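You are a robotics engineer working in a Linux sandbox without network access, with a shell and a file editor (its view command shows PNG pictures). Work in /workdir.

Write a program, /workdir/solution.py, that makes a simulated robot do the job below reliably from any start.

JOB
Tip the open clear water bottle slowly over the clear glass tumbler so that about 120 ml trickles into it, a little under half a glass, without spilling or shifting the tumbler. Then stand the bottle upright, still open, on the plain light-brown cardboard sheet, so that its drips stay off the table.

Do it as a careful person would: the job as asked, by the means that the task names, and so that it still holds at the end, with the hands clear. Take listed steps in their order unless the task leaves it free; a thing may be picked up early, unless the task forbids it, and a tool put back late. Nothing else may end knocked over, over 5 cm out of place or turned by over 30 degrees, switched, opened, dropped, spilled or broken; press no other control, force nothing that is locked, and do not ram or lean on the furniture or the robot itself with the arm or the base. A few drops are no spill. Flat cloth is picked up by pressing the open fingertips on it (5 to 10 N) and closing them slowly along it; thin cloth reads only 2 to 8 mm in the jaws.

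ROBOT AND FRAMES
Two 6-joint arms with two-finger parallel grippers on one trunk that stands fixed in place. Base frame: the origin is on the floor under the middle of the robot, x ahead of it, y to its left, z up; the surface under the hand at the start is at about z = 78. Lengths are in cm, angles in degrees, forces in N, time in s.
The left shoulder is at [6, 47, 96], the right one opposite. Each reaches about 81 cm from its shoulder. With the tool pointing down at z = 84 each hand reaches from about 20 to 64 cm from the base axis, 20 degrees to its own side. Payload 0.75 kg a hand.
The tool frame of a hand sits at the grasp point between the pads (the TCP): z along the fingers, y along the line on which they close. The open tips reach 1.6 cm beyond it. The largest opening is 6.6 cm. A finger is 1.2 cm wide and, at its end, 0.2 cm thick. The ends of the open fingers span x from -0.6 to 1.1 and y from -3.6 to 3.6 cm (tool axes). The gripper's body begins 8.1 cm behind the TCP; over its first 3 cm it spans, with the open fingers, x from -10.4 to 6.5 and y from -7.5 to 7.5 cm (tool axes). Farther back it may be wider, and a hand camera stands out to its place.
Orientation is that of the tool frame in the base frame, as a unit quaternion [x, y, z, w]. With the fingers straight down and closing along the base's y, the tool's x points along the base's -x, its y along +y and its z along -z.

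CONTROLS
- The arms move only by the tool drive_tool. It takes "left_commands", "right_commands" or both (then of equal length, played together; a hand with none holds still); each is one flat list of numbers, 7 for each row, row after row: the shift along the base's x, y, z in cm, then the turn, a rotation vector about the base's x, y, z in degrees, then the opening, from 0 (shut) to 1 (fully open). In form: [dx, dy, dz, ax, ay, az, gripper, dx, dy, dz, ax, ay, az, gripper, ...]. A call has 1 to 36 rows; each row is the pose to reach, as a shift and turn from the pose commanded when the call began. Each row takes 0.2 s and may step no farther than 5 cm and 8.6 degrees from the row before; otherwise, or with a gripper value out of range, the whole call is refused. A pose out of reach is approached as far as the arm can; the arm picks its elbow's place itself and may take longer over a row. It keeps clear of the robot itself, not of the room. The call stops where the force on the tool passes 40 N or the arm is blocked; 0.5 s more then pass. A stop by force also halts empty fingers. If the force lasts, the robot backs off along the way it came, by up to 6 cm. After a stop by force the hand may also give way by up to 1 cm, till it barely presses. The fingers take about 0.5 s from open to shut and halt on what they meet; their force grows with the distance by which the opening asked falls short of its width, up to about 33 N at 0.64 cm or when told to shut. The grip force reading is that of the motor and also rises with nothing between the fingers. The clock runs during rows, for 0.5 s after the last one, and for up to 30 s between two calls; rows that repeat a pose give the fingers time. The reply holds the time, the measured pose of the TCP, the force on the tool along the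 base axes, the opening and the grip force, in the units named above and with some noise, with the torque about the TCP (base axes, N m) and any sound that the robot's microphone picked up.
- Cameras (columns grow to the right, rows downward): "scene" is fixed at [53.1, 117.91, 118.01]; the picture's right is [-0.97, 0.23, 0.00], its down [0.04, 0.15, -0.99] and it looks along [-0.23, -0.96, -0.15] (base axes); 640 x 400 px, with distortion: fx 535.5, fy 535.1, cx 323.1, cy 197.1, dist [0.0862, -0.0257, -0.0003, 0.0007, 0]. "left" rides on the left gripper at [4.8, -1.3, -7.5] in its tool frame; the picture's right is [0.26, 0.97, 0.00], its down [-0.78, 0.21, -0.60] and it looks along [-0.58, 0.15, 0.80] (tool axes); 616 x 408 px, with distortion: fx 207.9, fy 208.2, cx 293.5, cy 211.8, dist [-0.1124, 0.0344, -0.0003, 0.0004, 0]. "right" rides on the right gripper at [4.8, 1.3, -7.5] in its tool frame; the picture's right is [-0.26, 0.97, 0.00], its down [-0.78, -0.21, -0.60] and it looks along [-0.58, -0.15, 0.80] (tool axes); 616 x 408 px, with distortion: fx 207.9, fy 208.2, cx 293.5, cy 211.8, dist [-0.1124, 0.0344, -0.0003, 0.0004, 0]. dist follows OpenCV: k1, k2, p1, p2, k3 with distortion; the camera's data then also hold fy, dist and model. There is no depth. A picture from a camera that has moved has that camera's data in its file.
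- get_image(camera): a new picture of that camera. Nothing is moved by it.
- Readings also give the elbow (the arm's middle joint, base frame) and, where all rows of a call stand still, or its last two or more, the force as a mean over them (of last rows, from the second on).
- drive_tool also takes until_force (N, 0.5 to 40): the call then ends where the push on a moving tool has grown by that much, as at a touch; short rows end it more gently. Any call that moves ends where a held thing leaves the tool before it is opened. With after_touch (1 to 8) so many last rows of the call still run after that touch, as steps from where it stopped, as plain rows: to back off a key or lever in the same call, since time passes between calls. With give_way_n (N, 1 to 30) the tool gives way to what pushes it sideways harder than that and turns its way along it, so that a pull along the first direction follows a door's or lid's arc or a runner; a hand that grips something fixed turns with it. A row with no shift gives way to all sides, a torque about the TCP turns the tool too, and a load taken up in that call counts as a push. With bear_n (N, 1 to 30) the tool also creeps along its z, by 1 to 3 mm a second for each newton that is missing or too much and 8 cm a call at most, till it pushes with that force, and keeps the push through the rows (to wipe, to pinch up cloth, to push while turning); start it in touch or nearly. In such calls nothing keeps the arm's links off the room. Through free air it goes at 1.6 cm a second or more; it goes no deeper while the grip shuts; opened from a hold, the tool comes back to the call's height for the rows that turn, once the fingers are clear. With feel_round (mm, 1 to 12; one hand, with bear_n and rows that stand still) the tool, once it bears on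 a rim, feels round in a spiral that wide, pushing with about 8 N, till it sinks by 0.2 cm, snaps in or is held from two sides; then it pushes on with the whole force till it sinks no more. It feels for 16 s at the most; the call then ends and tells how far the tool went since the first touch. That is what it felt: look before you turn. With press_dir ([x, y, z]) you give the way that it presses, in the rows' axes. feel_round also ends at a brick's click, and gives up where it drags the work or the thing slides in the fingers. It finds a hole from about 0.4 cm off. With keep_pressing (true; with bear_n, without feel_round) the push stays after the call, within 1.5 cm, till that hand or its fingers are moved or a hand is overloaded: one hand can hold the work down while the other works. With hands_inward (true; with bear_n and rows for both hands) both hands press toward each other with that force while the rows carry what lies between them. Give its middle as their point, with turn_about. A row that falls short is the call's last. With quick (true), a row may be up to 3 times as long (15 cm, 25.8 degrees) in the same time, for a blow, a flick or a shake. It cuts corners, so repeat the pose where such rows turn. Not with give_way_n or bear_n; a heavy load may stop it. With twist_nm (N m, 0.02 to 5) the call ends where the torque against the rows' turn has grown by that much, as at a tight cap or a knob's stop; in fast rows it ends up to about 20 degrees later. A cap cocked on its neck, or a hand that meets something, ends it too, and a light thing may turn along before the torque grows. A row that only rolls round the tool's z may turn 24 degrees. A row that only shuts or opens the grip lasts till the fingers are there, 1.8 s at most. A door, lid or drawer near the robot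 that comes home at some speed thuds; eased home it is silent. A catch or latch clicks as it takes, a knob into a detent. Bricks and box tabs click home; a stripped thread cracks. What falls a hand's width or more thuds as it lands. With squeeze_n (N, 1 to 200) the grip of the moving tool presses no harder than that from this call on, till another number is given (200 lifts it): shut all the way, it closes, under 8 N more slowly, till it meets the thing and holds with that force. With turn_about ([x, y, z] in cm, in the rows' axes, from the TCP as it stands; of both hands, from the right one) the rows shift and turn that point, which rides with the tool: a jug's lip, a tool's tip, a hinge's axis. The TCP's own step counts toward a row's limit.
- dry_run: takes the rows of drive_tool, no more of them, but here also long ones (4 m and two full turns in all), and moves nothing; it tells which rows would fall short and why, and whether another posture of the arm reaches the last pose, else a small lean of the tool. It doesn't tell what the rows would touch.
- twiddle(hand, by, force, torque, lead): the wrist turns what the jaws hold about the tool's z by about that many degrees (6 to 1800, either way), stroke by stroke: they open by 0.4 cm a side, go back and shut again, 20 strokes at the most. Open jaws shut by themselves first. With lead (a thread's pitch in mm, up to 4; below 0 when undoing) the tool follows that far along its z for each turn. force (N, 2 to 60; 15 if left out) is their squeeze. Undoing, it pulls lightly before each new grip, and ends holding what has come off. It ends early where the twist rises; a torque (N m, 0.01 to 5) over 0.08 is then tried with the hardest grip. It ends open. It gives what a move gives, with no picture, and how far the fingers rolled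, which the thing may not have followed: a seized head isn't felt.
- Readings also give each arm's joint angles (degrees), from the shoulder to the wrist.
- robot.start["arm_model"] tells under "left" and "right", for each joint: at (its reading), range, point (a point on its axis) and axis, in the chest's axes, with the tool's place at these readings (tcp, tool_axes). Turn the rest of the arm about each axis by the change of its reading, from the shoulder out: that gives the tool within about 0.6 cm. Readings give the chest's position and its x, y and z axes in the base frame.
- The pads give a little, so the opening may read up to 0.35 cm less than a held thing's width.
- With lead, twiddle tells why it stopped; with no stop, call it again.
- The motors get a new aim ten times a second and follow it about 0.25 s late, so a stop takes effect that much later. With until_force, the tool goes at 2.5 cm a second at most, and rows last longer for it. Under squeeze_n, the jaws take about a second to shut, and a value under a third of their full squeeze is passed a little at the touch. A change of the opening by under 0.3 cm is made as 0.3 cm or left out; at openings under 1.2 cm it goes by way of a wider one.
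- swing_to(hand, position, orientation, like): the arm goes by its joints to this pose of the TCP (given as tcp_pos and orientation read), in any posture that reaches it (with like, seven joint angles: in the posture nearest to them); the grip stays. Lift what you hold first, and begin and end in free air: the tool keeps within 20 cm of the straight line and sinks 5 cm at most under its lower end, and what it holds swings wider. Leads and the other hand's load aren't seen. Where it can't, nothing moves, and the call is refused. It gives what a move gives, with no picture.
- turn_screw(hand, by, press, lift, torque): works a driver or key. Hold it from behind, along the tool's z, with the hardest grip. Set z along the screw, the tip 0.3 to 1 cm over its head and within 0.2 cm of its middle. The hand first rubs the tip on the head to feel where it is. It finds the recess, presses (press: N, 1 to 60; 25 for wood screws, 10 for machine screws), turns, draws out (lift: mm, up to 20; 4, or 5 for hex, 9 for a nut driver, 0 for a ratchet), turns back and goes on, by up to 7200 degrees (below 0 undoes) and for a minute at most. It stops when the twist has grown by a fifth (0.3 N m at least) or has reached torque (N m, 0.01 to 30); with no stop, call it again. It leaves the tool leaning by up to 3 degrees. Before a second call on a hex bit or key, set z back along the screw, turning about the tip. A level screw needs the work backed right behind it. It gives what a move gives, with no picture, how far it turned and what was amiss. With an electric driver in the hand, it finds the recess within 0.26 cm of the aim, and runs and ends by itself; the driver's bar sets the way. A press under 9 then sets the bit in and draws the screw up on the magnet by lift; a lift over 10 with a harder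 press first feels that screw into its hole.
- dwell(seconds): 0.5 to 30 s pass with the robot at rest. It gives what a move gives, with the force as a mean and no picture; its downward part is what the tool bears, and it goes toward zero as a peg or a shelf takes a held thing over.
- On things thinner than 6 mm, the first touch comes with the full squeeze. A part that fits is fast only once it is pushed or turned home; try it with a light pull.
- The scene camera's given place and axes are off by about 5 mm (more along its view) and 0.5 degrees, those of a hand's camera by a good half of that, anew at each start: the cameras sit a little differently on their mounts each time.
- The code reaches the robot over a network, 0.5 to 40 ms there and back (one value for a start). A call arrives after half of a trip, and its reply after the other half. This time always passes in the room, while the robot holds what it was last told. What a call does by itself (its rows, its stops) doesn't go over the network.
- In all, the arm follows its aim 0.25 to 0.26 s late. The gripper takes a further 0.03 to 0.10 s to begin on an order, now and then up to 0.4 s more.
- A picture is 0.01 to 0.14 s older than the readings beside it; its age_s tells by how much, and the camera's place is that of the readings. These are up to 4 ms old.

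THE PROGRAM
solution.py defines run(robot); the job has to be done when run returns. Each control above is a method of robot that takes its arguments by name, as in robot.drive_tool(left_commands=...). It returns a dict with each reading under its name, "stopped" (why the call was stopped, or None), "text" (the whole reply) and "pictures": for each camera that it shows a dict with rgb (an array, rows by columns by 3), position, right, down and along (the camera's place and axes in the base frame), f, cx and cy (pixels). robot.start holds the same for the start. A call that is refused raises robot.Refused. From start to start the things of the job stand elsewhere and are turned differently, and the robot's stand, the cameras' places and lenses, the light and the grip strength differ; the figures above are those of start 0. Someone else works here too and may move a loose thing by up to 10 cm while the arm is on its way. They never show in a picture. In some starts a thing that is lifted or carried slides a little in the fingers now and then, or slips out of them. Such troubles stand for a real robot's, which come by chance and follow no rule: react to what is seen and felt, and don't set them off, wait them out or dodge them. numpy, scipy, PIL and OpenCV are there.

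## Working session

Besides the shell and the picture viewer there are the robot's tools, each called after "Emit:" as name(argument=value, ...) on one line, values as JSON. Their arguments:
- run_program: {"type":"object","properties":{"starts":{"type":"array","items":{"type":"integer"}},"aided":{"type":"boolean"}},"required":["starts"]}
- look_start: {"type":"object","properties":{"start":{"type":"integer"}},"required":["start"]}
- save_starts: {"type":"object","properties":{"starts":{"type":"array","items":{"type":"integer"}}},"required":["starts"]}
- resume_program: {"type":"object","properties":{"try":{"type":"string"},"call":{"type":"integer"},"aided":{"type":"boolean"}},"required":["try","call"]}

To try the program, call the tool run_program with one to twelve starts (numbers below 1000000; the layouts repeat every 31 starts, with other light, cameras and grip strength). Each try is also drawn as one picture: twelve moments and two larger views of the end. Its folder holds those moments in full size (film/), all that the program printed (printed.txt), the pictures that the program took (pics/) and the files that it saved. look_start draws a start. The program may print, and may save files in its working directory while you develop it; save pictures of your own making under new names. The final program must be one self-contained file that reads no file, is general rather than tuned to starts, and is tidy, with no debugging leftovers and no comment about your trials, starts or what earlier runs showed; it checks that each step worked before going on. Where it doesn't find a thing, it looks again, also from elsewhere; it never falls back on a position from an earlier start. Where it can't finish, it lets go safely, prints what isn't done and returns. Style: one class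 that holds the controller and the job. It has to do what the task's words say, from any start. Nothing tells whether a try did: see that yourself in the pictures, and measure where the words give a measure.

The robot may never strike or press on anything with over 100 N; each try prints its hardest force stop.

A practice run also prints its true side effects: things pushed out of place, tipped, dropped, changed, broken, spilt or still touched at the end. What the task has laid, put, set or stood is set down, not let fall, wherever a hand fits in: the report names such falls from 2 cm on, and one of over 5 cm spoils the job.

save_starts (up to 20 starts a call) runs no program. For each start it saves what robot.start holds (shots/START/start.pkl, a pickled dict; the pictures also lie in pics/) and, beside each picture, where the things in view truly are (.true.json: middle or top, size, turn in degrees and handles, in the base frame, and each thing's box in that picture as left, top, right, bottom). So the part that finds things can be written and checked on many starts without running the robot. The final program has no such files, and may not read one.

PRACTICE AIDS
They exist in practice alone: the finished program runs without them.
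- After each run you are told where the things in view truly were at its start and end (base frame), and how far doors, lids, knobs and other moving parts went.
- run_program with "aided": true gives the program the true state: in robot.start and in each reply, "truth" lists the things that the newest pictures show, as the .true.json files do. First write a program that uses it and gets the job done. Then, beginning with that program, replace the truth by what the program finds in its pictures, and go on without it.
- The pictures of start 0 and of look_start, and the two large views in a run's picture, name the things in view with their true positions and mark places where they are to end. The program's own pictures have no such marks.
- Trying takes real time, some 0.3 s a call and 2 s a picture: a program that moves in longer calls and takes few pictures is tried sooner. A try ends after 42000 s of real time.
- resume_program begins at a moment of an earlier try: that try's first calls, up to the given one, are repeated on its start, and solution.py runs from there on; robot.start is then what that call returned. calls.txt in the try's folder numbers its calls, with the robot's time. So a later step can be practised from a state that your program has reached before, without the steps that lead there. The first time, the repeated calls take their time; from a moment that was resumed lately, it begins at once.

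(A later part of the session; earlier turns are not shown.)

```bash
cd /workdir && sed -n 180,355p src/e_job.py
```

```text
    def roll(self, angle, rows):
        """Tip the bottle on by this angle, or back, with the wrist alone."""
        axis = self.raw_pose(self.hand)[1][:, 2] * SIDES[self.hand]
        return self.send({self.hand: [np.r_[0, 0, 0, share * angle * axis]
                                      for share in np.arange(1, rows + 1) / rows]})

    def nudge(self, goal, rows):
        """One short call toward a pose, with the hand that pours."""
        rows = int(np.clip(np.ceil(self.way_to(self.hand, goal) / 2), rows, 36))
        path = between(self.pose(self.hand), goal, np.arange(1, rows + 1) / rows)
        return self.drive({self.hand: path})

    def bearing(self):
        return -self.reading[self.hand + "_wrist_force"][2]

    def take_up_slack(self):
        """Urge the hand upward till it is about to rise; else the shoulder sticks and the hand dips."""
        start, rotation = self.pose(self.hand)
        for _ in range(5):
            self.nudge((at_height(start, self.pose(self.hand)[0][2] + 1), rotation), 2)
            if self.pose(self.hand)[0][2] > start[2] + 0.3 or self.bearing() > BEARING:
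                break

    def set_fingers(self, opening):
        self.opening[self.hand] = opening
        self.send({self.hand: np.zeros((4, 6))}, squeeze_n=SQUEEZE)

    @staticmethod
    def side_pose(hand, x, y, z, yaw, pitch):
        return np.array([x, y * SIDES[hand], z], float), tool_frame(yaw * SIDES[hand], pitch)

    # ------------------------------------------------------------ finding the things

    def survey(self, sought):
        """Look over the table with both hands, from more places if need be, till these things are found.
        The others are looked for round their last places."""
        for hand in SIDES:
            self.rise(hand)
            if self.posture(hand) != 1:
                self.go_over(hand, *self.side_pose(hand, *PARKED))
        seen = {name: [] for name in FINDERS}
        for poses in SURVEYS:
            for pose in poses:
                self.move({hand: self.side_pose(hand, *pose) for hand in SIDES}, within=2.0)
                for shot in [self.look(hand) for hand in SIDES]:
                    for name, finder in FINDERS.items():
                        fit = finder(shot, *AREA) if name in sought else find_near(shot, name, self.place(name))
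                        seen[name] += [(shot, fit)] if fit is not None else []
            agreed = {name: agreeing(sightings) for name, sightings in seen.items()}
            if all(len(agreed[name]) > 1 for name in sought):
                break
        for name, group in agreed.items():
            if name in sought or len(group) > 1:
                self.loosen(name, 20.0)
                if not any([self.learn(shot, name, fit) for shot, fit in group]):
                    raise Failure(f"the {name} was not found")

    def effort(self, hand):
        """How awkward it is for this arm to take the bottle and do what is left of the job."""
        shoulder, tumbler = self.shoulders[hand], self.place("tumbler")
        taking = side_approach(shoulder, self.place("bottle"), tumbler, STAND_OFF, self.tried[hand])[0]
        placing = plan_place(shoulder, self.place("sheet"), self.sheet_yaw, tumbler)[0]
        if self.filled():
            return taking + placing
        return taking + 2 * plan_pour(shoulder, usual_grip(), -SIDES[hand], tumbler)[0] + min(placing, RELAY)

    def pouring_arm(self):
        """The pouring arm with its hand and what that holds, as balls."""
        position, rotation = self.pose(self.hand)
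        corners = [self.shoulders[self.hand], self.reading[self.hand + "_elbow"],
                   position - WRIST_TO_TCP * rotation[:, 2]]
        links = np.vstack([np.linspace(start, end, 7) for start, end in zip(corners, corners[1:])])
        hand = HAND if self.grip is None else np.vstack([HAND, bottle_balls(self.grip, (3, 8, 13, 18))])
        return np.vstack([np.c_[links, np.full(len(links), 4.0)],
                          np.c_[position + hand[:, :3] @ rotation.T, hand[:, 3]]])

    def watch(self, points, target, distance, elevation, toward, lowest=0.0):
        """Put the watching hand where it has these points in view."""
        hand = self.watcher
        pose = plan_look(self.shoulders[hand], self.mounts[hand], self.pouring_arm(), points, target,
                         distance, elevation, toward, lowest)
        self.go_over(hand, *pose)
        self.move({hand: pose}, within=2.0 if lowest else 0.8)

    def glimpse(self, name, swerve=0, distance=20):
        """Look down on a thing with the watching hand. False if it isn't seen."""
        place = self.place(name)
        points = place + np.vstack([(12 if name == "sheet" else 8) * CIRCLE, 4 * CIRCLE + TOPS[name] * UP])
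        self.watch(points, place, distance, 0.0, azimuth(place - self.shoulders[self.watcher]) + swerve, HIGH)
        return self.spot(self.look(self.watcher), name)

    def seek(self, name, lookouts=LOOKOUTS):
        """Look for a thing from one side after another. False if it isn't seen."""
        return any(self.glimpse(name, *lookout) for lookout in lookouts)

    def locate(self, name):
        if not self.seek(name):
            raise Setback(f"the {name} is not where it was", name)

    def moved(self, places):
        """Look with the watching hand whether one of these things has left its place."""
        shot = self.look(self.watcher)
        for name in places:
            self.spot(shot, name)
        return self.elsewhere(places)

    def elsewhere(self, places):
        return any(apart(place, self.place(name)) > 2.0 for name, place in places.items())

    def places(self, *names):
        return {name: self.place(name) for name in names}

    # ------------------------------------------------------------ taking and carrying the bottle

    def reach_for_bottle(self):
        """Come down behind the bottle. Gives the approach's direction."""
        hand, places = self.hand, self.places("bottle", "tumbler")
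        _, yaw = side_approach(self.shoulders[hand], places["bottle"], places["tumbler"], STAND_OFF, self.tried[hand])
        position = behind(places["bottle"] + GRIP_HEIGHT * UP, heading(yaw), STAND_OFF)
        self.go_over(self.watcher, *self.side_pose(self.watcher, *PARKED))
        self.go_over(hand, position, tool_frame(yaw, 0), -1)
        for height in (105.0, 98.0, position[2] + 0.5):
            if self.moved(places):
                raise Setback("things have been moved")
            self.move({hand: (at_height(position, height), tool_frame(yaw, GRIP_PITCH))}, 2.0, 5, 1.2)
        return yaw

    def close_in(self, yaw):
        """Steer the open fingers round the bottle by the hand's own camera. Gives the grip, or None."""
        hand = self.hand
        stages = [STAND_OFF, 9.0, 5.5, 3.4, 1.7, GRIP_AHEAD]
        fit, sightings = None, []
        for _ in range(16):
            shot = self.look(hand)
            fit = fit and fit_bottle(shot, fit.foot, fit.axis, 0.5, 1.5)
            if fit is None or fit.label < 0.3:
                fit = seek_bottle(shot, self.place("bottle"))
            if fit.label < 0.3 or apart(fit.foot, self.place("bottle")) > 5:
                return None
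            sightings.append((shot, fit))
            middle, axis = fit.foot + GRIP_HEIGHT * fit.axis, fit.axis
            rotation = turn(np.degrees(np.cross(UP, axis))) @ tool_frame(yaw, GRIP_PITCH)
            way = unit(np.cross(rotation[:, 1], axis))
            ahead = way @ (middle - shot.tcp)
            aside, above = np.array([rotation[:, 1], axis]) @ (behind(middle, way, ahead) - shot.tcp)
            lined_up = abs(aside) < max(0.25, 0.1 * ahead) and abs(above) < max(0.6, 0.2 * ahead)
            if lined_up and ahead < GRIP_AHEAD + 0.5:
                for seen, found in sightings[:2]:
                    self.learn(seen, "bottle", found)
                return grip_of(shot, fit)
            back = max([s for s in stages if s < ahead - 1.0] + stages[-1:]) if lined_up else max(ahead, stages[-1])
            goal = behind(middle, way, back), rotation
            rows = int(np.ceil(self.way_to(hand, goal)))
            if self.drive({hand: between(self.pose(hand), goal, np.r_[np.arange(1, rows + 1) / rows, 1])}):
                return None
        return None

    def back_off(self, distance):
        """Draw the open hand straight back and a little up."""
        self.take_up_slack()
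        start, rotation = self.pose(self.hand)
        way = unit(at_height(rotation[:, 2], 0))
        for done in [d for d in (1.0, 2.0, 3.5) if d < distance] + [distance]:
            self.move({self.hand: (behind(start, way, done), rotation)}, 1.0, 4, 0.5 if done < 4 else 1.5)

    def measure_grip(self):
        """See how the bottle lies in the fingers now. False if it can't be made out."""
        fit = fit_grip(self.look(self.hand), self.grip, self.gap(self.hand))
        self.grip = fit or self.grip
        return fit is not None

    def check_grip(self):
        if not self.measure_grip():
            raise Setback("the bottle does not show in the fingers")

    def require_good_grip(self):
```

```bash
cd /workdir && cat src/b_vision.py; cat src/c_find.py
```

```text
# ---------------------------------------------------------------- pictures

def project(shot, points):
    """Pixels of points in the base frame; those behind the camera land outside the picture."""
    local = (points - shot.position) @ shot.axes.T
    xy = np.clip(local[..., :2] / np.maximum(local[..., 2:], 1e-3), -5, 5)
    r2 = (xy ** 2).sum(-1, keepdims=True)
    return xy * (1 + r2 * (shot.dist[0] + r2 * shot.dist[1])) * shot.focal + shot.centre


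def sample(image, pixels):
    pixels = np.asarray(pixels, np.float32)
    grid = pixels.reshape(len(pixels), -1, 2)
    values = cv2.remap(image, grid, None, cv2.INTER_LINEAR, borderMode=cv2.BORDER_REPLICATE)
    return values.reshape(pixels.shape[:-1] + image.shape[2:])


def finger_outline(side, gap):
    return np.stack([FINGER[:, 0], side * (gap / 2 + FINGER[:, 1]), FINGER[:, 2]], axis=1)


def make_shot(picture, mount, tcp, tool, gap=None):
    """A hand camera's picture as log colours, with its pose and the part that is clear of fingers."""
    shot = SimpleNamespace(
        tcp=tcp, tool=tool, position=tcp + tool @ mount.position, axes=mount.axes @ tool.T,
        focal=np.array([picture["f"], picture.get("fy", picture["f"])]),
        centre=np.array([picture["cx"], picture["cy"]]), dist=picture.get("dist", (0, 0)),
        colour=np.log(np.asarray(picture["rgb"], np.float32) + 12))
    free = np.zeros(shot.colour.shape[:2], np.uint8)
    free[2:-2, 2:-2] = 1
    for side in (-1, 1) if gap is not None else ():
        corners = project(shot, tcp + finger_outline(side, gap) @ tool.T)
        corners[[0, 3]] = corners[[1, 2]] + 900 * unit(corners[[0, 3]] - corners[[1, 2]])
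        cv2.fillPoly(free, [np.int32(corners)], 0)
        cv2.polylines(free, [np.int32(corners)], True, 0, 7)
    shot.free = free.astype(np.float32)
    return shot


def camera_axes(picture):
    return np.array([picture["right"], picture["down"], picture["along"]], float)


def find_mount(picture, tcp, tool, gap):
    """Where a camera sits on its hand, set right by the fingers that it sees."""
    mount = SimpleNamespace(axes=camera_axes(picture) @ tool, given=(picture["position"] - tcp) @ tool)
    mount.position = mount.given
    mount.position = mount.given - fit_fingers(make_shot(picture, mount, tcp, tool), gap)
    mount.view = make_shot(picture, mount, np.zeros(3), np.eye(3), gap)
    mount.margins = cv2.distanceTransform(np.uint8(mount.view.free), cv2.DIST_L2, 3)
    return mount


def darkness(colour):
    return -colour.mean(-1)


def greenness(colour):
    return colour[..., 1] - np.maximum(colour[..., 0], colour[..., 2])


def yellowness(colour):
    return np.maximum(colour[..., 1] - colour[..., 2] - np.abs(colour[..., 0] - colour[..., 1]), 0)


def whiteness(colour):
    return saturate(0.3 - np.ptp(colour, axis=-1), 0.1) * saturate(colour.mean(-1) - 4.3, 0.3)


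def greyness(colour):
    """Rises from wood to water, glass and paper."""
    return colour[..., 2] - colour[..., 0]


def without_arms(shot):
    """The shot with all that is as broad and black as the robot taken for hidden."""
    black = np.uint8((darkness(shot.colour) > -4.5) & (greyness(shot.colour) > -0.2))
    black = cv2.dilate(cv2.erode(black, np.ones((5, 5))), np.ones((9, 9)))
    return SimpleNamespace(**{**vars(shot), "free": shot.free * (black == 0)})


CONTRASTS = np.array([[1, 1, 1], [-3, 0, 3], [-2, 4, -2]]).T / 3  # brightness and two tints
STEP = 0.5  # pixels between the samples across an outline


def rise(values, blur):
    """Height of a step up along the second axis."""
    return ndimage.gaussian_filter1d(values, blur / STEP, 1, order=1, mode="nearest") * 2.5 * blur / STEP


def ridge(values, half_width):
    """How far a value stands out over both its neighbours along the second axis."""
    smooth = ndimage.gaussian_filter1d(values, max(0.5, half_width / 4) / STEP, 1, mode="nearest")
    k = int(round(half_width / STEP))
    padded = np.pad(smooth, ((0, 0), (k, k)), mode="edge")
    return smooth - np.maximum(padded[:, :-2 * k], padded[:, 2 * k:])


def saturate(values, half):
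    values = np.maximum(values, 0)
    return values / (values + half)


def curve(points, inward, cue, weight=1.0):
    """A piece of outline; `cue` rates colour profiles that run across it toward `inward`."""
    return SimpleNamespace(points=points, inward=inward, cue=cue, weight=weight)


def across(shot, piece):
    pixels = project(shot, piece.points)
    normals = unit(np.gradient(pixels, axis=0)[:, ::-1] * [1, -1] + 1e-9)
    inward = project(shot, piece.points + 0.05 * piece.inward) - pixels
    return pixels, normals * np.where((normals * inward).sum(1) < 0, -1, 1)[:, None]


def responses(shot, piece, reach):
    """Cue values across a piece of outline, and where they can be seen."""
    pixels, normals = across(shot, piece)
    offsets = np.arange(-reach, reach + STEP / 2, STEP)
    spots = pixels[:, None] + offsets[:, None] * normals[:, None]
    return piece.cue(sample(shot.colour, spots)), sample(shot.free, spots) > 0.99


def rate_outline(shot, pieces):
    """For each piece of an outline, its mean cue and the share of it that is in view."""
    match, in_view = [], []
    for piece in pieces:
        values, seen = responses(shot, piece, 12)
        middle = values.shape[1] // 2
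        seen = seen[:, middle]
        match.append(values[seen, middle - 1:middle + 2].max(1).mean() if seen.any() else 0.0)
        in_view.append(seen.mean())
    return np.array(match), np.array(in_view)


def align(shot, outline, spread, prior=0.02):
    """Find the parameters at which outline(parameters) lies best on the picture.

    A cross-entropy search, from blurred cues to sharp ones, around zero and within about
    `spread`. Gives the parameters and the outline's rating there.
    """
    rng = np.random.default_rng(0)
    spread = np.asarray(spread, float)
    best = np.zeros(len(spread))
    for scope in (1.0, 0.35, 0.12):
        pieces = outline(best * spread)
        pixels, normals = (np.vstack(part) for part in zip(*(across(shot, p) for p in pieces)))
        moved = [np.vstack([p.points for p in outline((best + 0.01 * e) * spread)])
                 for e in np.eye(len(best))]
        slopes = np.stack([((project(shot, m) - pixels) * normals).sum(1) / 0.01 for m in moved])
        sway = np.linalg.norm(slopes, axis=0)
        reach = int(np.clip(2.5 * scope * np.median(sway), 4, 70)) + 8
        table = []
        for piece in pieces:
            values, seen = responses(shot, piece, reach)
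            table.append(np.where(seen, values, 0.15) * piece.weight / len(values))
        table = np.vstack(table) / sum(p.weight for p in pieces)
        mean, cover = np.zeros(len(best)), np.eye(len(best)) * scope ** 2
        for blur in np.geomspace(max(0.35 * scope * np.median(sway), 0.5), 0.4, 10):
            soft = ndimage.gaussian_filter1d(table, blur / STEP, 1, mode="nearest")
            tries = rng.multivariate_normal(mean, cover, 900)
            index = np.clip((tries @ slopes + reach) / STEP + 0.5, 0, table.shape[1] - 1).astype(int)
            score = soft[np.arange(len(soft)), index].sum(1)
            score -= prior / (1 + blur) * ((best + tries) ** 2).sum(1) / 2
            elite = tries[np.argsort(score)[-60:]]
            mean, cover = elite.mean(0), 1.5 * np.cov(elite.T).reshape(cover.shape) + 0.1 * cover
        best = best + mean
    return (best * spread, *rate_outline(shot, outline(best * spread)))


def lean(axis, angles):
    """The axis turned by two small angles about directions square to it."""
    return turn(angles @ spokes(axis, np.array([0.3, 0.2, -0.1]) + np.cross(axis, UP), [0, 90])) @ axis


def fit_fingers(shot, gap):
    """How far the fingers appear from where they should, in the tool's axes."""
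    def cue(profiles):
        return saturate(rise(darkness(profiles), 1.2), 0.4)

    def outline(shift):
        pieces = []
        for side in (-1, 1):
            corners = shot.tcp + (finger_outline(side, gap) + shift) @ shot.tool.T
            for start, end in zip(corners[:-1], corners[1:]):
                points = start + np.linspace(0.1, 0.9, 12)[:, None] * (end - start)
                pieces.append(curve(points, unit(corners.mean(0) - points), cue))
        return pieces

    return align(shot, outline, [0.35] * 3)[0]


def ring_outline(shot, centre, axis, span):
    """The yellow ring at the bottle's neck, to `span` degrees either side of its near point.

    From below it is dark amber, and the bottle's shoulder hides its far half.
    """
    view = shot.position - centre
    from_below = unit(view) @ axis < -0.4
    half_width = np.clip(0.35 * shot.focal[0] / np.linalg.norm(view), 2.5, 6)

    def cue(profiles):
        return saturate(ridge(-greyness(profiles) / 2 if from_below else yellowness(profiles), half_width), 0.12)

    circle = spokes(axis, view, np.linspace(-1, 1, 36) * (min(span, 85) if from_below else span))
    return curve(centre + RING_RADIUS * circle, -circle, cue)


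def bottle_outline(shot, foot, axis, waist=BOTTLE_RADIUS):
    """The label's two green borders and two sides, and the ring."""
    view = shot.position - foot
    distance = np.linalg.norm(view - axis * (view @ axis))
    flank = np.degrees(np.arccos(min(BOTTLE_RADIUS / distance, 0.9)))
    arc = BOTTLE_RADIUS * spokes(axis, view, np.linspace(-0.9, 0.9, 30) * flank)

    def border(profiles):
        return saturate(rise(greenness(profiles), 1.2), 0.1)

    def side(profiles):
        return saturate(np.linalg.norm(rise(profiles, 1.0), axis=-1), 0.25)

    pieces = [curve(foot + LABEL_LOW * axis + arc, axis, border),
              curve(foot + LABEL_HIGH * axis + arc, -axis, border)]
    heights = np.linspace(LABEL_LOW + 0.1, LABEL_HIGH - 0.1, 24)[:, None]
    for spoke in spokes(axis, view, [-flank, flank]):
        pieces.append(curve(foot + heights * axis + waist * spoke, -spoke, side, 0.8))
    return pieces + [ring_outline(shot, foot + RING_HEIGHT * axis, axis, 130)]


def tumbler_outline(shot, foot, axis):
    """The dark rim, the greyish floor or top of the water, the near edge of the base and the two sides.
    Over water the base pales, and the water's lower edge stands in for it."""
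    view = shot.position - foot
    zoom = shot.focal[0] / np.linalg.norm(view - RIM_HEIGHT * axis)

    def rim(profiles):
        return saturate(ridge(darkness(profiles), np.clip(0.3 * zoom, 2.0, 4)), 0.15)

    def floor(profiles):
        return saturate(rise(greyness(profiles), 1.5), 0.08)

    circle = spokes(axis, view, np.linspace(-175, 175, 60))
    base = foot + FLOOR_HEIGHT * axis * (shot.level > FLOOR_HEIGHT + 0.3)
    pieces = [curve(foot + RIM_HEIGHT * axis + RIM_RADIUS * circle, -circle, rim, 1.5),
              curve(foot + shot.level * axis + inner_radius(shot.level) * circle, -circle, floor),
              curve(base + BASE_RADIUS * circle[20:40], -circle[20:40], floor, 0.4)]
    above = view @ axis
    flank = np.degrees(np.arccos(min(outer_radius(above) / np.linalg.norm(view - above * axis), 0.9)))
    heights = np.linspace(1.0, RIM_HEIGHT - 1.0, 20)[:, None]
    return pieces + [curve(foot + heights * axis + outer_radius(heights) * spoke, -spoke, floor, 0.5)
                     for spoke in spokes(axis, view, [-flank, flank])]


def fit_standing(shot, outline, foot, axis, pivot, shift, angle):
    """A round thing near a guessed pose, which may be off by `shift` and by `angle` about `pivot`."""
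    def pose(x):
        leaning = lean(axis, x[3:])
        return foot + x[:3] + pivot * (axis - leaning), leaning

    x, match, in_view = align(shot, lambda x: outline(shot, *pose(x)), [shift] * 3 + [angle] * 2)
    found_foot, found_axis = pose(x)
    return SimpleNamespace(foot=found_foot, axis=found_axis, match=match, in_view=in_view)


def table_grid(low, high, pitch):
    x, y = np.meshgrid(np.arange(low[0], high[0], pitch), np.arange(low[1], high[1], pitch), indexing="ij")
    return np.stack([x, y, np.full_like(x, TABLE)], axis=-1)


def peaks(score, spacing, count):
    """Indices of the highest local maxima of a map."""
    tops = np.argwhere((score == ndimage.maximum_filter(score, spacing)) & (score > 0))
    return [tuple(top) for top in tops[np.argsort(-score[tuple(tops.T)])[:count]]]


def rim_candidates(shot, low, high, count=4):
    """Spots over which a dark circle of about the rim's size shows at the rim's height."""
    pitch, margin = 0.2, 5.5
    spots = table_grid(low - margin, high + margin, pitch)
    pixels = project(shot, spots + RIM_HEIGHT * UP)
    plan = cv2.GaussianBlur(sample(darkness(shot.colour), pixels), (0, 0), 0.7)
    free = sample(shot.free, pixels)

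    def shifted(image, offset):
        matrix = np.float32([[1, 0, -offset[1] / pitch], [0, 1, -offset[0] / pitch]])
        return cv2.warpAffine(image, matrix, image.shape[::-1], borderMode=cv2.BORDER_REPLICATE)

    radii = RIM_RADIUS * np.array([0.86, 0.93, 1.0, 1.07, 1.15])
    score = np.zeros((len(radii),) + plan.shape, np.float32)
    for angle in range(0, 180, 10):
        way = heading(angle)
        line = plan - np.maximum(shifted(plan, 0.6 * way), shifted(plan, -0.6 * way))
        line = cv2.dilate(saturate(line, 0.12) * free, np.ones((2, 2)))
        for total, radius in zip(score, radii):
            total += shifted(line, radius * way) + shifted(line, -radius * way)
    return [spots[top] for top in peaks(score.max(0), 15, count)]


def bottle_candidates(shot, low, high, count=5):
    """Spots over which a yellow ring shows at the neck's height and green at the label's."""
    def stripes(image, half):
        thin = cv2.morphologyEx(cv2.GaussianBlur(image, (0, 0), 0.7), cv2.MORPH_TOPHAT, np.ones((13, 13)))
        return saturate(thin, half) * shot.free

    def along(image, blur, height, points):
        soft = cv2.GaussianBlur(cv2.dilate(image, np.ones((blur, blur))), (0, 0), blur / 3)
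        return sample(soft, project(shot, spots[:, :, None] + height * UP + points)).mean(-1)

    spots = table_grid(low, high, 0.5)
    front = unit((shot.position - spots) * [1, 1, 0])[:, :, None]
    angles = np.radians(np.linspace(-60, 60, 7))[:, None]
    arc = BOTTLE_RADIUS * (np.cos(angles) * front + np.sin(angles) * np.cross(UP, front))
    colour = cv2.GaussianBlur(shot.colour, (0, 0), 0.7)
    green = saturate(greenness(colour), 0.08) * shot.free
    white = whiteness(colour) * shot.free
    ring = along(stripes(yellowness(shot.colour), 0.25), 5, RING_HEIGHT,
                 RING_RADIUS * spokes(UP, heading(0), np.arange(0, 360, 30)))
    label = (along(green, 7, LABEL_LOW, arc) + along(green, 7, LABEL_HIGH, arc)
             + along(white, 5, LABEL_HIGH - 1.5, arc))
    return [spots[top] for top in peaks(label * ring ** 2, 9, count)]


def sighting(fit, height, depth_noise, quality):
    """Add to a fit its best-known point, which lies at `height` on its axis, and how good it is."""
    fit.height, fit.point = height, fit.foot + height * fit.axis
    fit.depth_noise, fit.quality = depth_noise, quality * (tilt(fit.axis) < 14)
    return fit


def best_fit(fits, least):
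    best = max(fits, key=lambda fit: fit.quality, default=None)
    return best if best is not None and best.quality >= least else None


def fit_bottle(shot, foot, axis, shift, angle):
    fit = fit_standing(shot, bottle_outline, foot, axis, (LABEL_LOW + LABEL_HIGH) / 2, shift, angle)
    lower, upper, *sides, ring = fit.match * fit.in_view
    fit.label = np.cbrt(lower * upper * np.mean(sides))
    band = BOTTLE_RADIUS * spokes(fit.axis, shot.position - fit.foot, np.linspace(-60, 60, 25))
    white = whiteness(sample(shot.colour, project(shot, fit.foot + 9.5 * fit.axis + band))).mean()
    return sighting(fit, 12.0, 6e-4, np.cbrt(lower * np.mean(sides) * ring) * min(white / 0.4, 1.0))


def seek_bottle(shot, foot):
    """The bottle close ahead of the hand, whose camera may point some degrees off."""
    seeds = [foot + aside * shot.tool[:, 1] + up * UP for aside in (0, -2, 2, -4, 4) for up in (-1, 1)]
    fits = [fit_bottle(shot, seed, UP, 1.2, 4.0) for seed in seeds]
    return max(fits, key=lambda fit: fit.label + 0.3 * fit.match[-1])


def fit_grip(shot, grip, gap):
    """The held bottle's foot and axis in the tool's frame; it may have slid and swung on the pads."""
    pad = grip.foot - grip.axis * (grip.foot @ grip.axis)

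    def pose(x, slide):
        swing = turn([0, x[3], x[4]])
        return pad + x[:3] + swing @ (grip.foot - pad + slide * grip.axis), swing @ grip.axis

    def outline(foot, axis):
        return bottle_outline(shot, shot.tcp + shot.tool @ foot, shot.tool @ axis, (gap / 2 + BOTTLE_RADIUS) / 2)

    def search(slide, swing, spread):
        start = np.array([0, 0, 0, swing, 0])
        x, match, in_view = align(shot, lambda x: outline(*pose(start + x, slide)), spread)
        lower, upper, _, _, ring = np.maximum(match * in_view + 0.12 * (1 - in_view), 0.05)
        foot, axis = pose(start + x, slide)
        return SimpleNamespace(foot=foot, axis=axis, quality=np.cbrt(lower * upper * ring))

    narrow, wide = [0.25, 0.1, 0.15, 1.5, 0.7], [0.8, 0.2, 0.4, 5, 1.2]
    fits = [search(0, 0, narrow), search(0, 0, wide), search(-1.5, 0, wide)]
    if best_fit(fits, 0.35) is None:
        fits += [search(slide, swing, wide) for slide in (0, -3) for swing in (0, -12, 12, -24, 24, -36)]
    return best_fit(fits, 0.2)


def fit_tumbler(shot, foot, shift):
    fit = fit_standing(shot, tumbler_outline, foot, UP, RIM_HEIGHT, shift, 4.0)
    rim, floor, *_ = fit.match * fit.in_view
    return sighting(fit, RIM_HEIGHT, 6e-5 / np.clip(rim, 0.2, 0.5) ** 2, rim ** 0.75 * min(floor, 0.5) ** 0.25)


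def confirm_tumbler(shot, foot, shift=1.5):
    """The tumbler, if it is where it is expected; there a fainter rim will do."""
    fit = fit_tumbler(without_arms(shot), foot, shift)
    clear = np.average(fit.match * fit.in_view, weights=[3, 2, 1, 1, 1]) > 0.32 and fit.quality > 0.08
    return fit if clear and apart(fit.foot, foot) < 2.5 else None


def still_there(shot, tumbler):
    """Whether the tumbler's outline shows where it was fitted by a camera that has not moved."""
    match = rate_outline(shot, tumbler_outline(shot, tumbler.foot, tumbler.axis))[0]
    return match.sum() > 0.65 * tumbler.match.sum()


def find_tumbler(shot, low, high):
    return best_fit([fit_tumbler(shot, spot, 1.5) for spot in rim_candidates(shot, low, high)], 0.36)


def find_bottle(shot, low, high):
    return best_fit([fit_bottle(shot, spot, UP, 1.5, 4.0) for spot in bottle_candidates(shot, low, high)], 0.42)


def sheet_outline(centre, axes):
    def edge(profiles):
        brown_inside = np.clip(-5 * np.roll(greyness(profiles), -6, axis=1), 0, 1)
        return brown_inside * np.sqrt(saturate(rise(profiles[..., 1], 1.2), 0.15)
                                      * saturate(rise(profiles[..., 1] - profiles[..., 0], 1.8), 0.06))

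    corners = centre + np.array([[1, 1], [1, -1], [-1, -1], [-1, 1]]) * SHEET_HALF @ axes[:, :2].T
    return [curve(np.linspace(start, end, 32)[1:-1], unit(2 * centre - start - end), edge)
            for start, end in zip(corners, np.roll(corners, 1, axis=0))]


def sheet_candidates(shot, low, high, count=4):
    """Spots and directions of rectangles that are a little paler and less red than the wood round them."""
    pitch, margin = 0.5, 16
    spots = table_grid(low - margin, high + margin, pitch)
    pixels = project(shot, spots)
    colour, free = sample(shot.colour, pixels), sample(shot.free, pixels)
    tint = colour[..., 1:] - colour[..., :1]
    wooden = (free > 0.9) & (np.abs(tint - WOOD_TINT) < [0.15, 0.25]).all(-1)
    if wooden.sum() < 400:
        return []
    off = (tint - np.quantile(tint[wooden], 0.35, axis=0) - SHEET_TINT) / [0.07, 0.13]
    evidence = np.float32((np.exp(-(off ** 2).sum(-1) / 2) - 0.4) * free)
    window = table_grid([-margin] * 2, [margin + pitch] * 2, pitch)
    yaws, scores = np.arange(0, 180, 6), []
    for yaw in yaws:
        outside = (np.abs(window @ turn(yaw * UP)[:, :2]) - SHEET_HALF).max(-1)
        kernel = np.float32(outside < 0) - np.float32((outside >= 0) & (outside < 2.5))
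        scores.append(cv2.filter2D(evidence, -1, kernel / (outside < 0).sum(), borderType=cv2.BORDER_CONSTANT))
    allowed = ((spots[..., :2] >= low) & (spots[..., :2] <= high)).all(-1)
    return [(spots[top[1:]], yaws[top[0]]) for top in peaks((np.array(scores) - 0.2) * allowed, (5, 9, 9), count)]


def fit_sheet(shot, spot, yaw):
    def pose(x):
        return spot + x[:3], turn(x[3:]) @ turn(yaw * UP)

    x, match, in_view = align(shot, lambda x: sheet_outline(*pose(x)), [1.5, 1.5, 1.5, 3, 3, 4])
    centre, axes = pose(x)
    edges = match * in_view
    fit = SimpleNamespace(foot=centre - SHEET_THICKNESS * UP, axis=axes[:, 2], yaw=azimuth(axes[:, 0]),
                          match=match, in_view=in_view)
    return sighting(fit, SHEET_THICKNESS, 2.5e-4, np.sqrt(np.sort(edges)[1] * edges.mean()))


def confirm_sheet(shot, spot, yaw):
    """The sheet, if it is where it is expected; there one clear corner will do."""
    fit = fit_sheet(without_arms(shot), spot, yaw)
    ends, sides = (fit.match * fit.in_view).reshape(2, 2).sum(0)
    clear = min(ends, sides) > 0.2 and ends + sides > 0.35 * max(fit.in_view.sum(), 2.0)
    return fit if clear and tilt(fit.axis) < 8 and apart(fit.foot, spot) < 2.0 else None


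def find_sheet(shot, low, high):
    shot = without_arms(shot)
    fits = (fit_sheet(shot, *candidate) for candidate in sheet_candidates(shot, low, high))
    return next((fit for fit in fits if fit.quality >= 0.3), None)


FINDERS = {"bottle": find_bottle, "tumbler": find_tumbler, "sheet": find_sheet}


def find_near(shot, name, place, reach=14.0):
    """A thing at its last place, or as far from it as someone may have moved it."""
    fit = (name == "tumbler" and confirm_tumbler(shot, place)
           or name == "sheet" and confirm_sheet(shot, place, shot.sheet_yaw)
           or FINDERS[name](shot, place[:2] - reach, np.minimum(place[:2] + reach, AREA[1])))
    return fit if fit is not None and apart(fit.foot, place) < reach else None


def fit_ring(shot, centre, axis):
    """The middle of the yellow ring at the neck near a guess, and how well it shows."""
    def outline(shift):
        return [ring_outline(shot, centre + shift, axis, 175)]

    shift, match, in_view = align(shot, outline, [1.0] * 3, prior=0.04)
    return centre + shift, match[0] * in_view[0]


def seek_ring(shot, centre, axis):
    """As fit_ring, but also farther round the guess if the ring isn't plain to see there."""
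    fits = [fit_ring(shot, centre, axis)]
    if fits[0][1] < 0.25:
        around = spokes(unit(centre - shot.position), UP, np.arange(0, 360, 60))
        fits += [fit for fit in (fit_ring(shot, centre + 2 * way, axis) for way in around) if fit[1] > 0.25]
    return max(fits, key=lambda fit: fit[1])


def inner_radius(height):
    return np.interp(height, [FLOOR_HEIGHT, RIM_HEIGHT], [FLOOR_RADIUS, INNER_RIM_RADIUS])


def outer_radius(height):
    return WALL_RADIUS + WALL_FLARE * height


def volume_at(level):
    radius = inner_radius(level)
    return np.pi * (level - FLOOR_HEIGHT) * (FLOOR_RADIUS ** 2 + FLOOR_RADIUS * radius + radius ** 2) / 3


def wall_view(shot, tumbler):
    """Colours on a grid over the tumbler's near wall, cleared of drops, with the heights at which
    each line of sight enters the glass and leaves it."""
    heights = np.arange(FLOOR_HEIGHT + 0.15, RIM_HEIGHT - 0.7, 0.05)[:, None, None]
    front = spokes(tumbler.axis, shot.position - tumbler.foot, np.linspace(-50, 50, 41))
    wall = heights * tumbler.axis + inner_radius(heights) * front
    colours = cv2.morphologyEx(sample(shot.colour, project(shot, tumbler.foot + wall)), cv2.MORPH_OPEN, np.ones((7, 3)))
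    rays = tumbler.foot + wall - shot.position
    drop, near = rays @ tumbler.axis, wall @ tumbler.axis
    run = rays - drop[..., None] * tumbler.axis
    far = near - 2 * drop * (wall * run).sum(-1) / (run ** 2).sum(-1)
    return SimpleNamespace(colours=colours.reshape(-1, 3) @ CONTRASTS, near=near.ravel(), far=far.ravel())


def water_level(view, earlier, levels):
    """Which of these levels best explains how the view has changed since an earlier one, at levels[0].

    A level parts the view into the water's side, its top and the empty glass; each part veils the
    earlier colours in its own way. Also gives the share of the change that the level explains.
    """
    def parts(level):
        return (view.near >= level).astype(int) + (view.far >= level)

    def misfit(level):
        labels = np.unique(3 * parts(levels[0]) + parts(level), return_inverse=True)[1]
        members = np.eye(labels.max() + 1)[labels]
        old, new = (c - (members.T @ c / members.sum(0)[:, None])[labels] for c in (earlier.colours, view.colours))
        shine = ((old * new).sum(1) @ members) / ((old ** 2).sum(1) @ members + 1e-6)
        return ((new - shine[labels, None] * old) ** 2).sum()

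    misfits = np.array([misfit(level) for level in levels])
    return levels[misfits.argmin()], 1 - misfits.min() / (misfits[0] + 1e-6)


def trend(history):
    """The volume now and its rise per second, by a line through (time, volume) pairs."""
    times, volumes = np.array(history).T
    times = times - times.mean()
    rate = max(times @ volumes / (times @ times + 0.3), 0.0)
    return volumes.mean() + rate * times[-1], rate


def floor_greyness(shot, tumbler):
    """Rises with the first drops on the tumbler's floor."""
    rings = np.linspace(0.2, 0.9, 8)[:, None, None] * spokes(tumbler.axis, heading(0), np.arange(0, 360, 10))
    floor = tumbler.foot + FLOOR_HEIGHT * tumbler.axis + FLOOR_RADIUS * rings
    return greyness(sample(shot.colour, project(shot, floor))).mean()


def sight_weights(ray, depth_noise):
    """Rows that turn an error of a sighted point into units of its noise, across and along the ray."""
    distance = np.linalg.norm(ray)
    return np.vstack([spokes(unit(ray), UP, [0, 90]) / (0.1 + 0.005 * distance),
                      unit(ray) / (0.1 + depth_noise * distance ** 2)])


def agreeing(sightings):
    """The best group of (shot, fit) pairs that put a thing at the same place, best first."""
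    groups = [[s for s in sightings if apart(s[1].point, fit.point) < 8] for _, fit in sightings]
    group = max(groups, key=lambda group: sum(fit.quality ** 2 for _, fit in group), default=[])
    return sorted(group, key=lambda s: -s[1].quality)
```

```bash
cd /workdir && cat src/d_plan.py; cat ed.py; cat t43.py; cat t42.py; cat dev1.py; cat sm.sh; cat build.sh
```

```text
# ---------------------------------------------------------------- planning

def arm_joints(shoulder, position, rotation):
    """Waist, shoulder, elbow and the three wrist angles for a pose, and the wrist's distance."""
    wrist = position - WRIST_TO_TCP * rotation[:, 2] - shoulder
    span = np.linalg.norm(wrist)
    rise_angle = np.degrees(np.arcsin(wrist[2] / span))
    half_bend = np.degrees(np.arccos(min(span / (UPPER_ARM + FOREARM), 1.0)))
    dip = half_bend - rise_angle
    upper = 90 - rise_angle - half_bend - ELBOW_OFFSET
    m = tool_frame(azimuth(wrist), dip).T @ rotation
    side = 1.0 if m[0, 2] >= 0 else -1.0
    wrist_angles = np.degrees([np.arctan2(side * m[1, 2], side * m[0, 2]),
                               side * np.arccos(np.clip(m[2, 2], -1, 1)),
                               np.arctan2(side * m[2, 1], -side * m[2, 0])])
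    return np.r_[azimuth(wrist), upper, 90 + dip - upper, wrist_angles], span


def strain(shoulder, position, rotation, bend):
    """How awkward a pose is with the wrist bent down (bend 1) or up (-1); over 5 it won't do."""
    angles, span = arm_joints(shoulder, position, rotation)
    closeness = apart(position - WRIST_TO_TCP * rotation[:, 2], shoulder)
    excesses = [(span - 48) / 4.5, (span - 56.5) / 0.5, (26 - closeness) / 4.5, (min(angles[1], 75) - 62) / 5,
                (18 - bend * angles[4]) / 7, (abs(angles[4]) - 85) / 8,
                (abs(angles[3]) - 70) / 8, (abs(angles[5]) - 150) / 9]
    return sum(max(0.0, e) ** 2 for e in excesses)


def crowding(position, rotation, tumbler, balls=HAND, room=4.0):
    """How near the hand comes to the tumbler and the robot's beam; over 5 it won't do."""
    centres = position + balls[:, :3] @ rotation.T
    gaps = [np.hypot(np.maximum(np.hypot(*(centres - tumbler).T[:2]) - RIM_RADIUS, 0),
                     np.maximum(centres[:, 2] - TABLE - RIM_HEIGHT, 0)),
            np.hypot(np.maximum(centres[:, 0] - BEAM_FRONT, 0), np.maximum(centres[:, 2] - BEAM_TOP, 0))]
    gaps = np.array([(gap - balls[:, 3]).min() for gap in gaps]) * [1, room / 2]
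    return (np.maximum(room - gaps, 0) ** 2 + 100 * np.maximum(1 - gaps, 0) ** 2).sum()


def between(start, end, shares):
    """Poses on the straight way from one pose to another."""
    twist = turn_between(start[1], end[1])
    return [(start[0] + s * (end[0] - start[0]), turn(s * twist) @ start[1]) for s in shares]


def bottle_balls(grip, heights):
    return np.array([np.r_[grip.foot + height * grip.axis, BOTTLE_RADIUS] for height in heights])


def plan_slide(shoulder, position, rotation, grip, tumbler):
    """The shift along the table that brings a far bottle near enough to be lifted."""
    balls = np.vstack([HAND, bottle_balls(grip, [5])])

    def cost(shift):
        return (max(arm_joints(shoulder, position + shift, rotation)[1] - LIFTING_SPAN, 0) ** 2
                + 2 * max(crowding(position + share * shift, rotation, tumbler, balls) for share in (0.5, 1))
                + np.linalg.norm(shift) / 2)

    if arm_joints(shoulder, position, rotation)[1] < LIFTING_SPAN + 1.8:
        return np.zeros(3)
    inward = azimuth(shoulder - position)
    shifts = [length * heading(inward + swerve) for length in range(0, 11, 2) for swerve in range(-60, 61, 15)]
    return min(shifts, key=cost)


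def behind(point, way, distance):
    """The place on the hand's sloping way to a point that lies this far before it."""
    return point - distance * way + SLOPE * max(distance, 0) * UP


def side_approach(shoulder, foot, tumbler, back, tried=()):
    """The cost of the best direction from which to hold a bottle that stands at foot, and that direction."""
    def cost(yaw):
        rotation = tool_frame(yaw, GRIP_PITCH)
        spots = [behind(foot + GRIP_HEIGHT * UP, heading(yaw), d) for d in np.linspace(GRIP_AHEAD, back, 5)]
        return (max(strain(shoulder, p, rotation, -1) for p in spots)
                + max(crowding(p, rotation, tumbler) for p in spots) + ((yaw - radial) / 70) ** 2
                + sum(3 * np.exp(-((yaw - other) / 25) ** 2) for other in tried))

    radial = azimuth(foot - shoulder)
    return min((cost(yaw), yaw) for yaw in radial + np.arange(-80, 81, 10))


def usual_grip():
    """The bottle's foot and axis in the tool's frame when it is held as planned."""
    rotation = tool_frame(0, GRIP_PITCH)
    return SimpleNamespace(foot=(GRIP_AHEAD * heading(0) - GRIP_HEIGHT * UP) @ rotation, axis=UP @ rotation)


def grip_of(shot, fit):
    return SimpleNamespace(foot=(fit.foot - shot.tcp) @ shot.tool, axis=fit.axis @ shot.tool)


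def grip_is_good(grip):
    """Whether the bottle lies in the fingers nearly enough as planned to be tipped."""
    usual = usual_grip()
    slide = grip.foot - usual.foot + GRIP_HEIGHT * (grip.axis - usual.axis)
    return np.linalg.norm(slide) < 3.0 and grip.axis @ usual.axis > np.cos(np.radians(7.5))


def lip_of(foot, axis):
    """The lowest point of the bottle's mouth."""
    return foot + BOTTLE_HEIGHT * axis - MOUTH_RADIUS * unit(UP - axis * axis[2] + 1e-9)


def rolled(upright, grip, sense, angle):
    """The tool rolled about its fingers till the bottle is tipped by angle, to the left for sense 1."""
    rolls = np.arange(0.0, 125.0, 5.0)
    tilts = [tilt(upright @ turn([0, 0, -sense * roll]) @ grip.axis) for roll in rolls]
    return upright @ turn([0, 0, -sense * np.interp(angle, tilts[3:], rolls[3:])])


def pour_position(upright, grip, sense, rim):
    """Where the TCP has to stay for the lip to pass over the middle of the rim."""
    rotation = rolled(upright, grip, sense, POUR_TILT)
    axis = rotation @ grip.axis
    goal = rim + LIP_OVER_RIM * UP - LIP_BEFORE_MIDDLE * unit(at_height(axis, 0))
    return goal - lip_of(rotation @ grip.foot, axis)


def plan_pour(shoulder, grip, sense, tumbler):
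    """The best direction from which to hold the bottle for pouring, and its cost."""
    def cost(yaw):
        upright = tool_frame(yaw, GRIP_PITCH)
        position = pour_position(upright, grip, sense, at_height(tumbler, TABLE + RIM_HEIGHT))
        poses = [(at_height(position, TABLE + GRIP_HEIGHT + CARRY_HEIGHT), upright),
                 (position, rolled(upright, grip, sense, MAX_TILT))]
        too_far = max(arm_joints(shoulder, position, upright)[1] - LIFTING_SPAN, 0)
        return max(strain(shoulder, *pose, -1) for pose in poses) + (too_far / 2.5) ** 2 + ((yaw - radial) / 70) ** 2

    radial = azimuth(tumbler - shoulder)
    return min((cost(yaw), yaw) for yaw in radial + np.arange(-60, 61, 5))


def plan_place(shoulder, centre, sheet_yaw, tumbler):
    """The best spot on the sheet and direction for standing the bottle there, and their cost."""
    sides = np.stack([heading(sheet_yaw), heading(sheet_yaw + 90)])
    toward = np.sign(sides @ (shoulder - centre))
    options = []
    for offset in [np.array([along, aside]) for along in (-3, 0, 2, 4, 6) for aside in (-1.5, 0, 1.5, 2.7)]:
        spot = centre + (offset * toward) @ sides
        cost, yaw = side_approach(shoulder, spot, tumbler, 7.0)
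        options.append((cost + 6 * ((offset / (SHEET_HALF - BOTTLE_RADIUS)) ** 2).sum(), spot, yaw))
    return min(options, key=lambda option: option[0])


def waypoints(stops, spacing):
    """Poses at about this spacing on the way from the first stop through the others."""
    poses = []
    for start, end in zip(stops, stops[1:]):
        count = int(np.linalg.norm(end[0] - start[0]) / spacing) + 1
        poses += between(start, end, np.arange(1, count + 1) / count)
    return poses


def plan_carry(shoulder, start, end, grip, tumbler):
    """Stops by which the upright bottle gets past the tumbler: straight on, round it or over it."""
    balls = np.vstack([HAND, bottle_balls(grip, (0, 4, 8))])

    def cost(stops):
        poses = waypoints(stops, 2.5)
        spans = [arm_joints(shoulder, *pose)[1] for pose in poses]
        nearness = [crowding(*pose, tumbler, balls, 5.0) for pose in poses]
        return (2 * max(nearness) + sum(nearness) / 2 + max(strain(shoulder, *pose, -1) for pose in poses) / 2
                + max(max(spans) - max(spans[-1], LIFTING_SPAN), 0) ** 2 + len(poses) / 8 + len(stops) / 2)

    def by_way_of(angles):
        points = [at_height(tumbler + 14 * heading(angle), end[0][2]) for angle in angles]
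        lengths = np.cumsum([apart(a, b) for a, b in zip([start[0]] + points, points + [end[0]])])
        rotations = [rotation for _, rotation in between(start, end, lengths / lengths[-1])]
        return [start, *zip(points, rotations), end]

    high = TABLE + CLEAR_HEIGHT + 2 - (start[1] @ grip.foot)[2]
    over = [start, (at_height(start[0], high), start[1]), (at_height(end[0], high), end[1]), end]
    arcs = [[0], [0, 50], [0, -50], [0, 50, 100], [0, -50, -100]]
    rounds = [by_way_of(np.add(first, arc)) for first in range(0, 360, 30) for arc in arcs]
    return min([[start, end], over] + rounds, key=cost)


def hidden_share(camera, points, balls):
    """The share of the points that these balls hide from the camera; those behind the beam count thrice."""
    rays, centres = points - camera, balls[:, :3] - camera
    along = np.clip(centres @ rays.T / (rays ** 2).sum(1), 0, 1)
    misses = np.linalg.norm(centres[:, None] - along[..., None] * rays, axis=-1) - balls[:, 3:]
    low = points[:, 2] < BEAM_TOP
    crossing = camera[0] + rays[low, 0] * (BEAM_TOP - camera[2]) / rays[low, 2]
    return ((misses.min(0) < 0).sum() + 3 * (crossing < BEAM_FRONT + 1).sum()) / len(points)


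def plan_look(shoulder, mount, other_arm, points, target, distance, elevation, toward, lowest):
    """A tool pose that has the points in clear view, from about this far off the target, this steeply
    and in the direction `toward`. The TCP stays above `lowest`, and the hand off the other arm."""
    options = []
    for bearing in azimuth(target - shoulder) + np.arange(-40, 41, 20):
        for extra in (0, 2, 4, 7, 10, 14, 19, 25):
            camera = target + (distance + extra) * (np.tan(np.radians(elevation)) * UP - heading(bearing))
            camera[2] = max(camera[2], lowest + 4)
            room = np.linalg.norm(other_arm[:, :3] - camera - 5 * heading(bearing), axis=1) - other_arm[:, 3]
            wish = ((extra / 4) ** 2 + ((bearing - toward) / 30) ** 2 + (max(12 - room.min(), 0) / 1.5) ** 2
                    + 8 * hidden_share(camera, points, other_arm))
            for swerve in (-8, 0, 8):
                for pitch in range(30, 100, 6):
                    rotation = tool_frame(bearing + swerve, pitch)
                    position = camera - rotation @ mount.position
                    margin = sample(mount.margins, project(mount.view, (points - position) @ rotation)[None]).min()
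                    if margin > 0:
                        effort = max(strain(shoulder, at_height(position, z), rotation, 1)
                                     for z in (position[2], max(position[2], HIGH)))
                        options.append((wish + effort + (max(24 - margin, 0) / 8) ** 2, position, rotation))
    if not options:
        raise Failure("no place to watch from")
    return min(options, key=lambda option: option[0])[1:]


def joint_lines(model, angles):
    """Direction and a point of each joint's axis at these readings, in the chest's axes."""
    rotation, origin = np.eye(3), np.zeros(3)
    axes, points = [], []
    for at, angle, axis, point in zip(model["at"], angles, model["axis"], model["point"]):
        axes.append(rotation @ axis)
        points.append(rotation @ point + origin)
        step = turn((angle - at) * axes[-1])
        rotation, origin = step @ rotation, step @ (origin - points[-1]) + points[-1]
    return np.array(axes), np.array(points)
def sub(path, old, new):
    path='/workdir/src/'+{'a':'a_head','b':'b_vision','c':'c_find','d':'d_plan','e':'e_job'}.get(path,path)+'.py'
    s=open(path).read(); assert s.count(old)==1,(path,old[:60],s.count(old)); open(path,'w').write(s.replace(old,new))
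def cut(path, start, end, new):
    path='/workdir/src/'+{'a':'a_head','b':'b_vision','c':'c_find','d':'d_plan','e':'e_job'}.get(path,path)+'.py'
    s=open(path).read(); assert s.count(start)==1,(start,s.count(start)); a=s.index(start); b=s.index(end,a+1) if end else len(s); open(path,'w').write(s[:a]+new+s[b:])
from vis import *
import sys
ims=[]
for a in sys.argv[1:]:
    name,i=a.split(':'); i=int(i); r=Run(name); sh=r.shot(i); d=r.log[i]; g=SimpleNamespace(foot=d['grip'][0],axis=d['grip'][1]); gap=d['last'][sh.hand+'_finger_gap']
    f=fit_grip(sh,g,gap); u=f or g; o=bottle_outline(sh,sh.tcp+sh.tool@u.foot,sh.tool@u.axis,(gap/2+3.2)/2)
    print(a,gap,f and round(f.quality,2),u.foot+9.5*u.axis,np.degrees(np.cross(usual_grip().axis,u.axis)),rate_outline(sh,o))
    ims.append(draw(sh,o,.8,txt=a))
grid(ims,2)
import re,glob,sys
for p in sys.argv[1:]:
  for f in sorted(glob.glob(f'/workdir/runs/{p}_start*/say.txt')):
    out=[];last=None
    for l in open(f):
        m=re.match(r'\[(\d+) ([\d.]+)\] measure_grip +-> (\w+) \w+ gap ([\d.]+) grip \[(.*?)\] \[(.*?)\]',l)
        if 'trickle ' in l: out.append('POUR')
        if 'close_in' in l: out.append('TAKE'); last=None
        if 'RAISED' in l and out[-1]!='RAISED': out.append('RAISED')
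        if m:
            g=[float(x) for x in m.group(5).split()]; s=float(m.group(6).split()[1])
            if last is None or abs(s-last[1])>2.5 or abs(g[0]-last[0])>.35: out.append(f"{float(m.group(2)):.0f}s:{m.group(4)}/{g[0]},{g[2]}/{s:.0f}"); last=(g[0],s)
    print(f.split('/')[3],' '.join(out))
def true_err(r,P):
    return ' '.join(f"{n[0]}{(P.place(n)-r.true(m))[:2]}" for n,m in [('bottle','water bottle'),('tumbler','tumbler'),('sheet','packing board')] if m in r.truth)
class Dev(Pourer):
    def __init__(s,r):
        Pourer.__init__(s,r); r.log[0]['mounts']={h:dict(axes=m.axes,given=m.given,position=m.position) for h,m in s.mounts.items()}
        for n in 'survey reach_for_bottle close_in measure_grip take_bottle carry come_alongside aim trickle pour set_down stand_bottle back_off locate glimpse lift set_fingers on_sheet put_away withdraw'.split(): s.wrap(n)
    def say(s,*a):
        t=' '.join(str(x) for x in a); s.robot.log[-1].setdefault('say',[]).append(t); open('say.txt','a').write(f"[{len(s.robot.log)-1} {s.reading['time_s']}] {t}\n")
    def wrap(s,n):
        f=getattr(s,n)
        def g(*a,**k):
            try: v=f(*a,**k)
            except (Setback,Failure) as e: s.say(n,'RAISED',type(e).__name__,e); raise
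            r=s.robot; b=r.truth.get('water bottle',{})
            o=f"{n} {[x for x in a if isinstance(x,str)] or ''} -> {v if not isinstance(v,SimpleNamespace) else 'ok'} {s.hand}"
            if n in('survey','spot'): o+=' '+true_err(r,s)+(f" at {s.place(a[1])[:2]}" if n=='spot' else '')
            elif s.grip is not None and s.hand and n not in ('glimpse','locate','take_bottle','pour','carry'):
                ft,ax=s.held_bottle(); u=usual_grip()
                o+=f" gap {s.gap(s.hand)} grip {np.round(s.grip.foot+9.5*s.grip.axis,1)} {np.round(np.degrees(np.cross(u.axis,s.grip.axis)))} mid {np.round(ft+10.65*ax,1)} tilt {tilt(ax):.1f}"
            if n=='measure_grip': o+=f" q {getattr(s.grip,'quality',0):.2f}"
            if n in('measure_grip','close_in','stand_bottle'): o+=f" TRUE {b.get('centre')} {b.get('tilt')}"
            if n=='trickle':
                o+=f" level {s.level:.2f} vol {s.poured():.0f}"; print(f"trickle {v} {s.poured():.0f} ml",end='; ')
            if n=='come_alongside' and v: s.robot.log[-1]['scene']=(v.tumbler.foot,v.tumbler.axis); o+=f" match {v.tumbler.match}"
            s.say(o); return v
        setattr(s,n,g)
    def look(s,h):
        sh=Pourer.look(s,h); d=s.robot.log[-1]; d['shot']=(sh.tcp,sh.tool); d['state']=s.state.copy(); d['grip']=None if s.grip is None else (s.grip.foot,s.grip.axis); d['hand']=s.hand; d['level']=s.level; d['sheet_yaw']=s.sheet_yaw
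        d['held']=None if s.grip is None else s.held_bottle(); s.last_shot=sh; return sh
    def send(s,rows,**k):
        try: v=Pourer.send(s,rows,**k)
        finally:
            s.robot.log[-1]['pose']={h:s.pose(h) for h in SIDES}
            if s.reading['stopped']: s.say('STOP',list(rows),s.reading['stopped'][:150])
        return v
    def move(s,goals,*a,**k):
        v=Pourer.move(s,goals,*a,**k)
        if not v: s.say('SHORT',{h:round(s.way_to(h,g),1) for h,g in goals.items()},s.robot.log[-1]['where'][4:])
        return v
    def gauge(s,shot,scene,*a):
        shows=Pourer.gauge(s,shot,scene,*a); s.trace(shot,scene,floor_greyness(shot,scene.tumbler),0,shows); return shows
    def trace(s,shot,scene,wet,rate,shows):
        ft,ax=s.held_bottle(); b=s.robot.truth.get('water bottle',{})
        s.say(f"  tilt {tilt(ax):.1f} ({b.get('tilt')}) wet {wet:.3f} level {s.level:.2f} {shows} vol {s.poured():.0f} rate {rate:.1f} lip {lip_of(ft,ax)+scene.offset-scene.tumbler.point} off {scene.offset}")
def job(r):
    P=Dev(r)
    try: P.run()
    finally: print(P.hand,'t',P.reading['time_s'],'calls',len(r.log),'stops',sum(bool(d.get('stopped')) for d in r.log))
def run(robot): dev_run(robot,job)
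#!/bin/bash
# one line of oddities per run
for d in $(ls -d /workdir/runs/$1_start* | sort -t t -k3 -n); do r=$(basename $d)
echo "$r: $(grep -h 'STOP\|SHORT\|RAISED\|-> False\|close_in -> None\|reach_for_bottle -> None\|come_alongside -> None' $d/say.txt | sed -E 's/^\[([0-9]+) [0-9.]+\]/\1/; s/np.float64//g; s/ gap .*//; s/row [0-9]+ .*(force|blocked).*/\1/; s/[][{}()'"'"':,]//g; s/ move//; s/-> //; s/ +/ /g' | cut -c1-50 | head -${2:-9} | tr '\n' ';')"
done
#!/bin/bash
# build.sh [dev file]
cd /workdir
if [ -z "$1" ]; then cat src/[a-z]_*.py > solution.py; else cat src/[a-z]_*.py devlib.py "$@" > solution.py; fi
python3 -c "import ast;ast.parse(open('solution.py').read())" && wc -l solution.py
```

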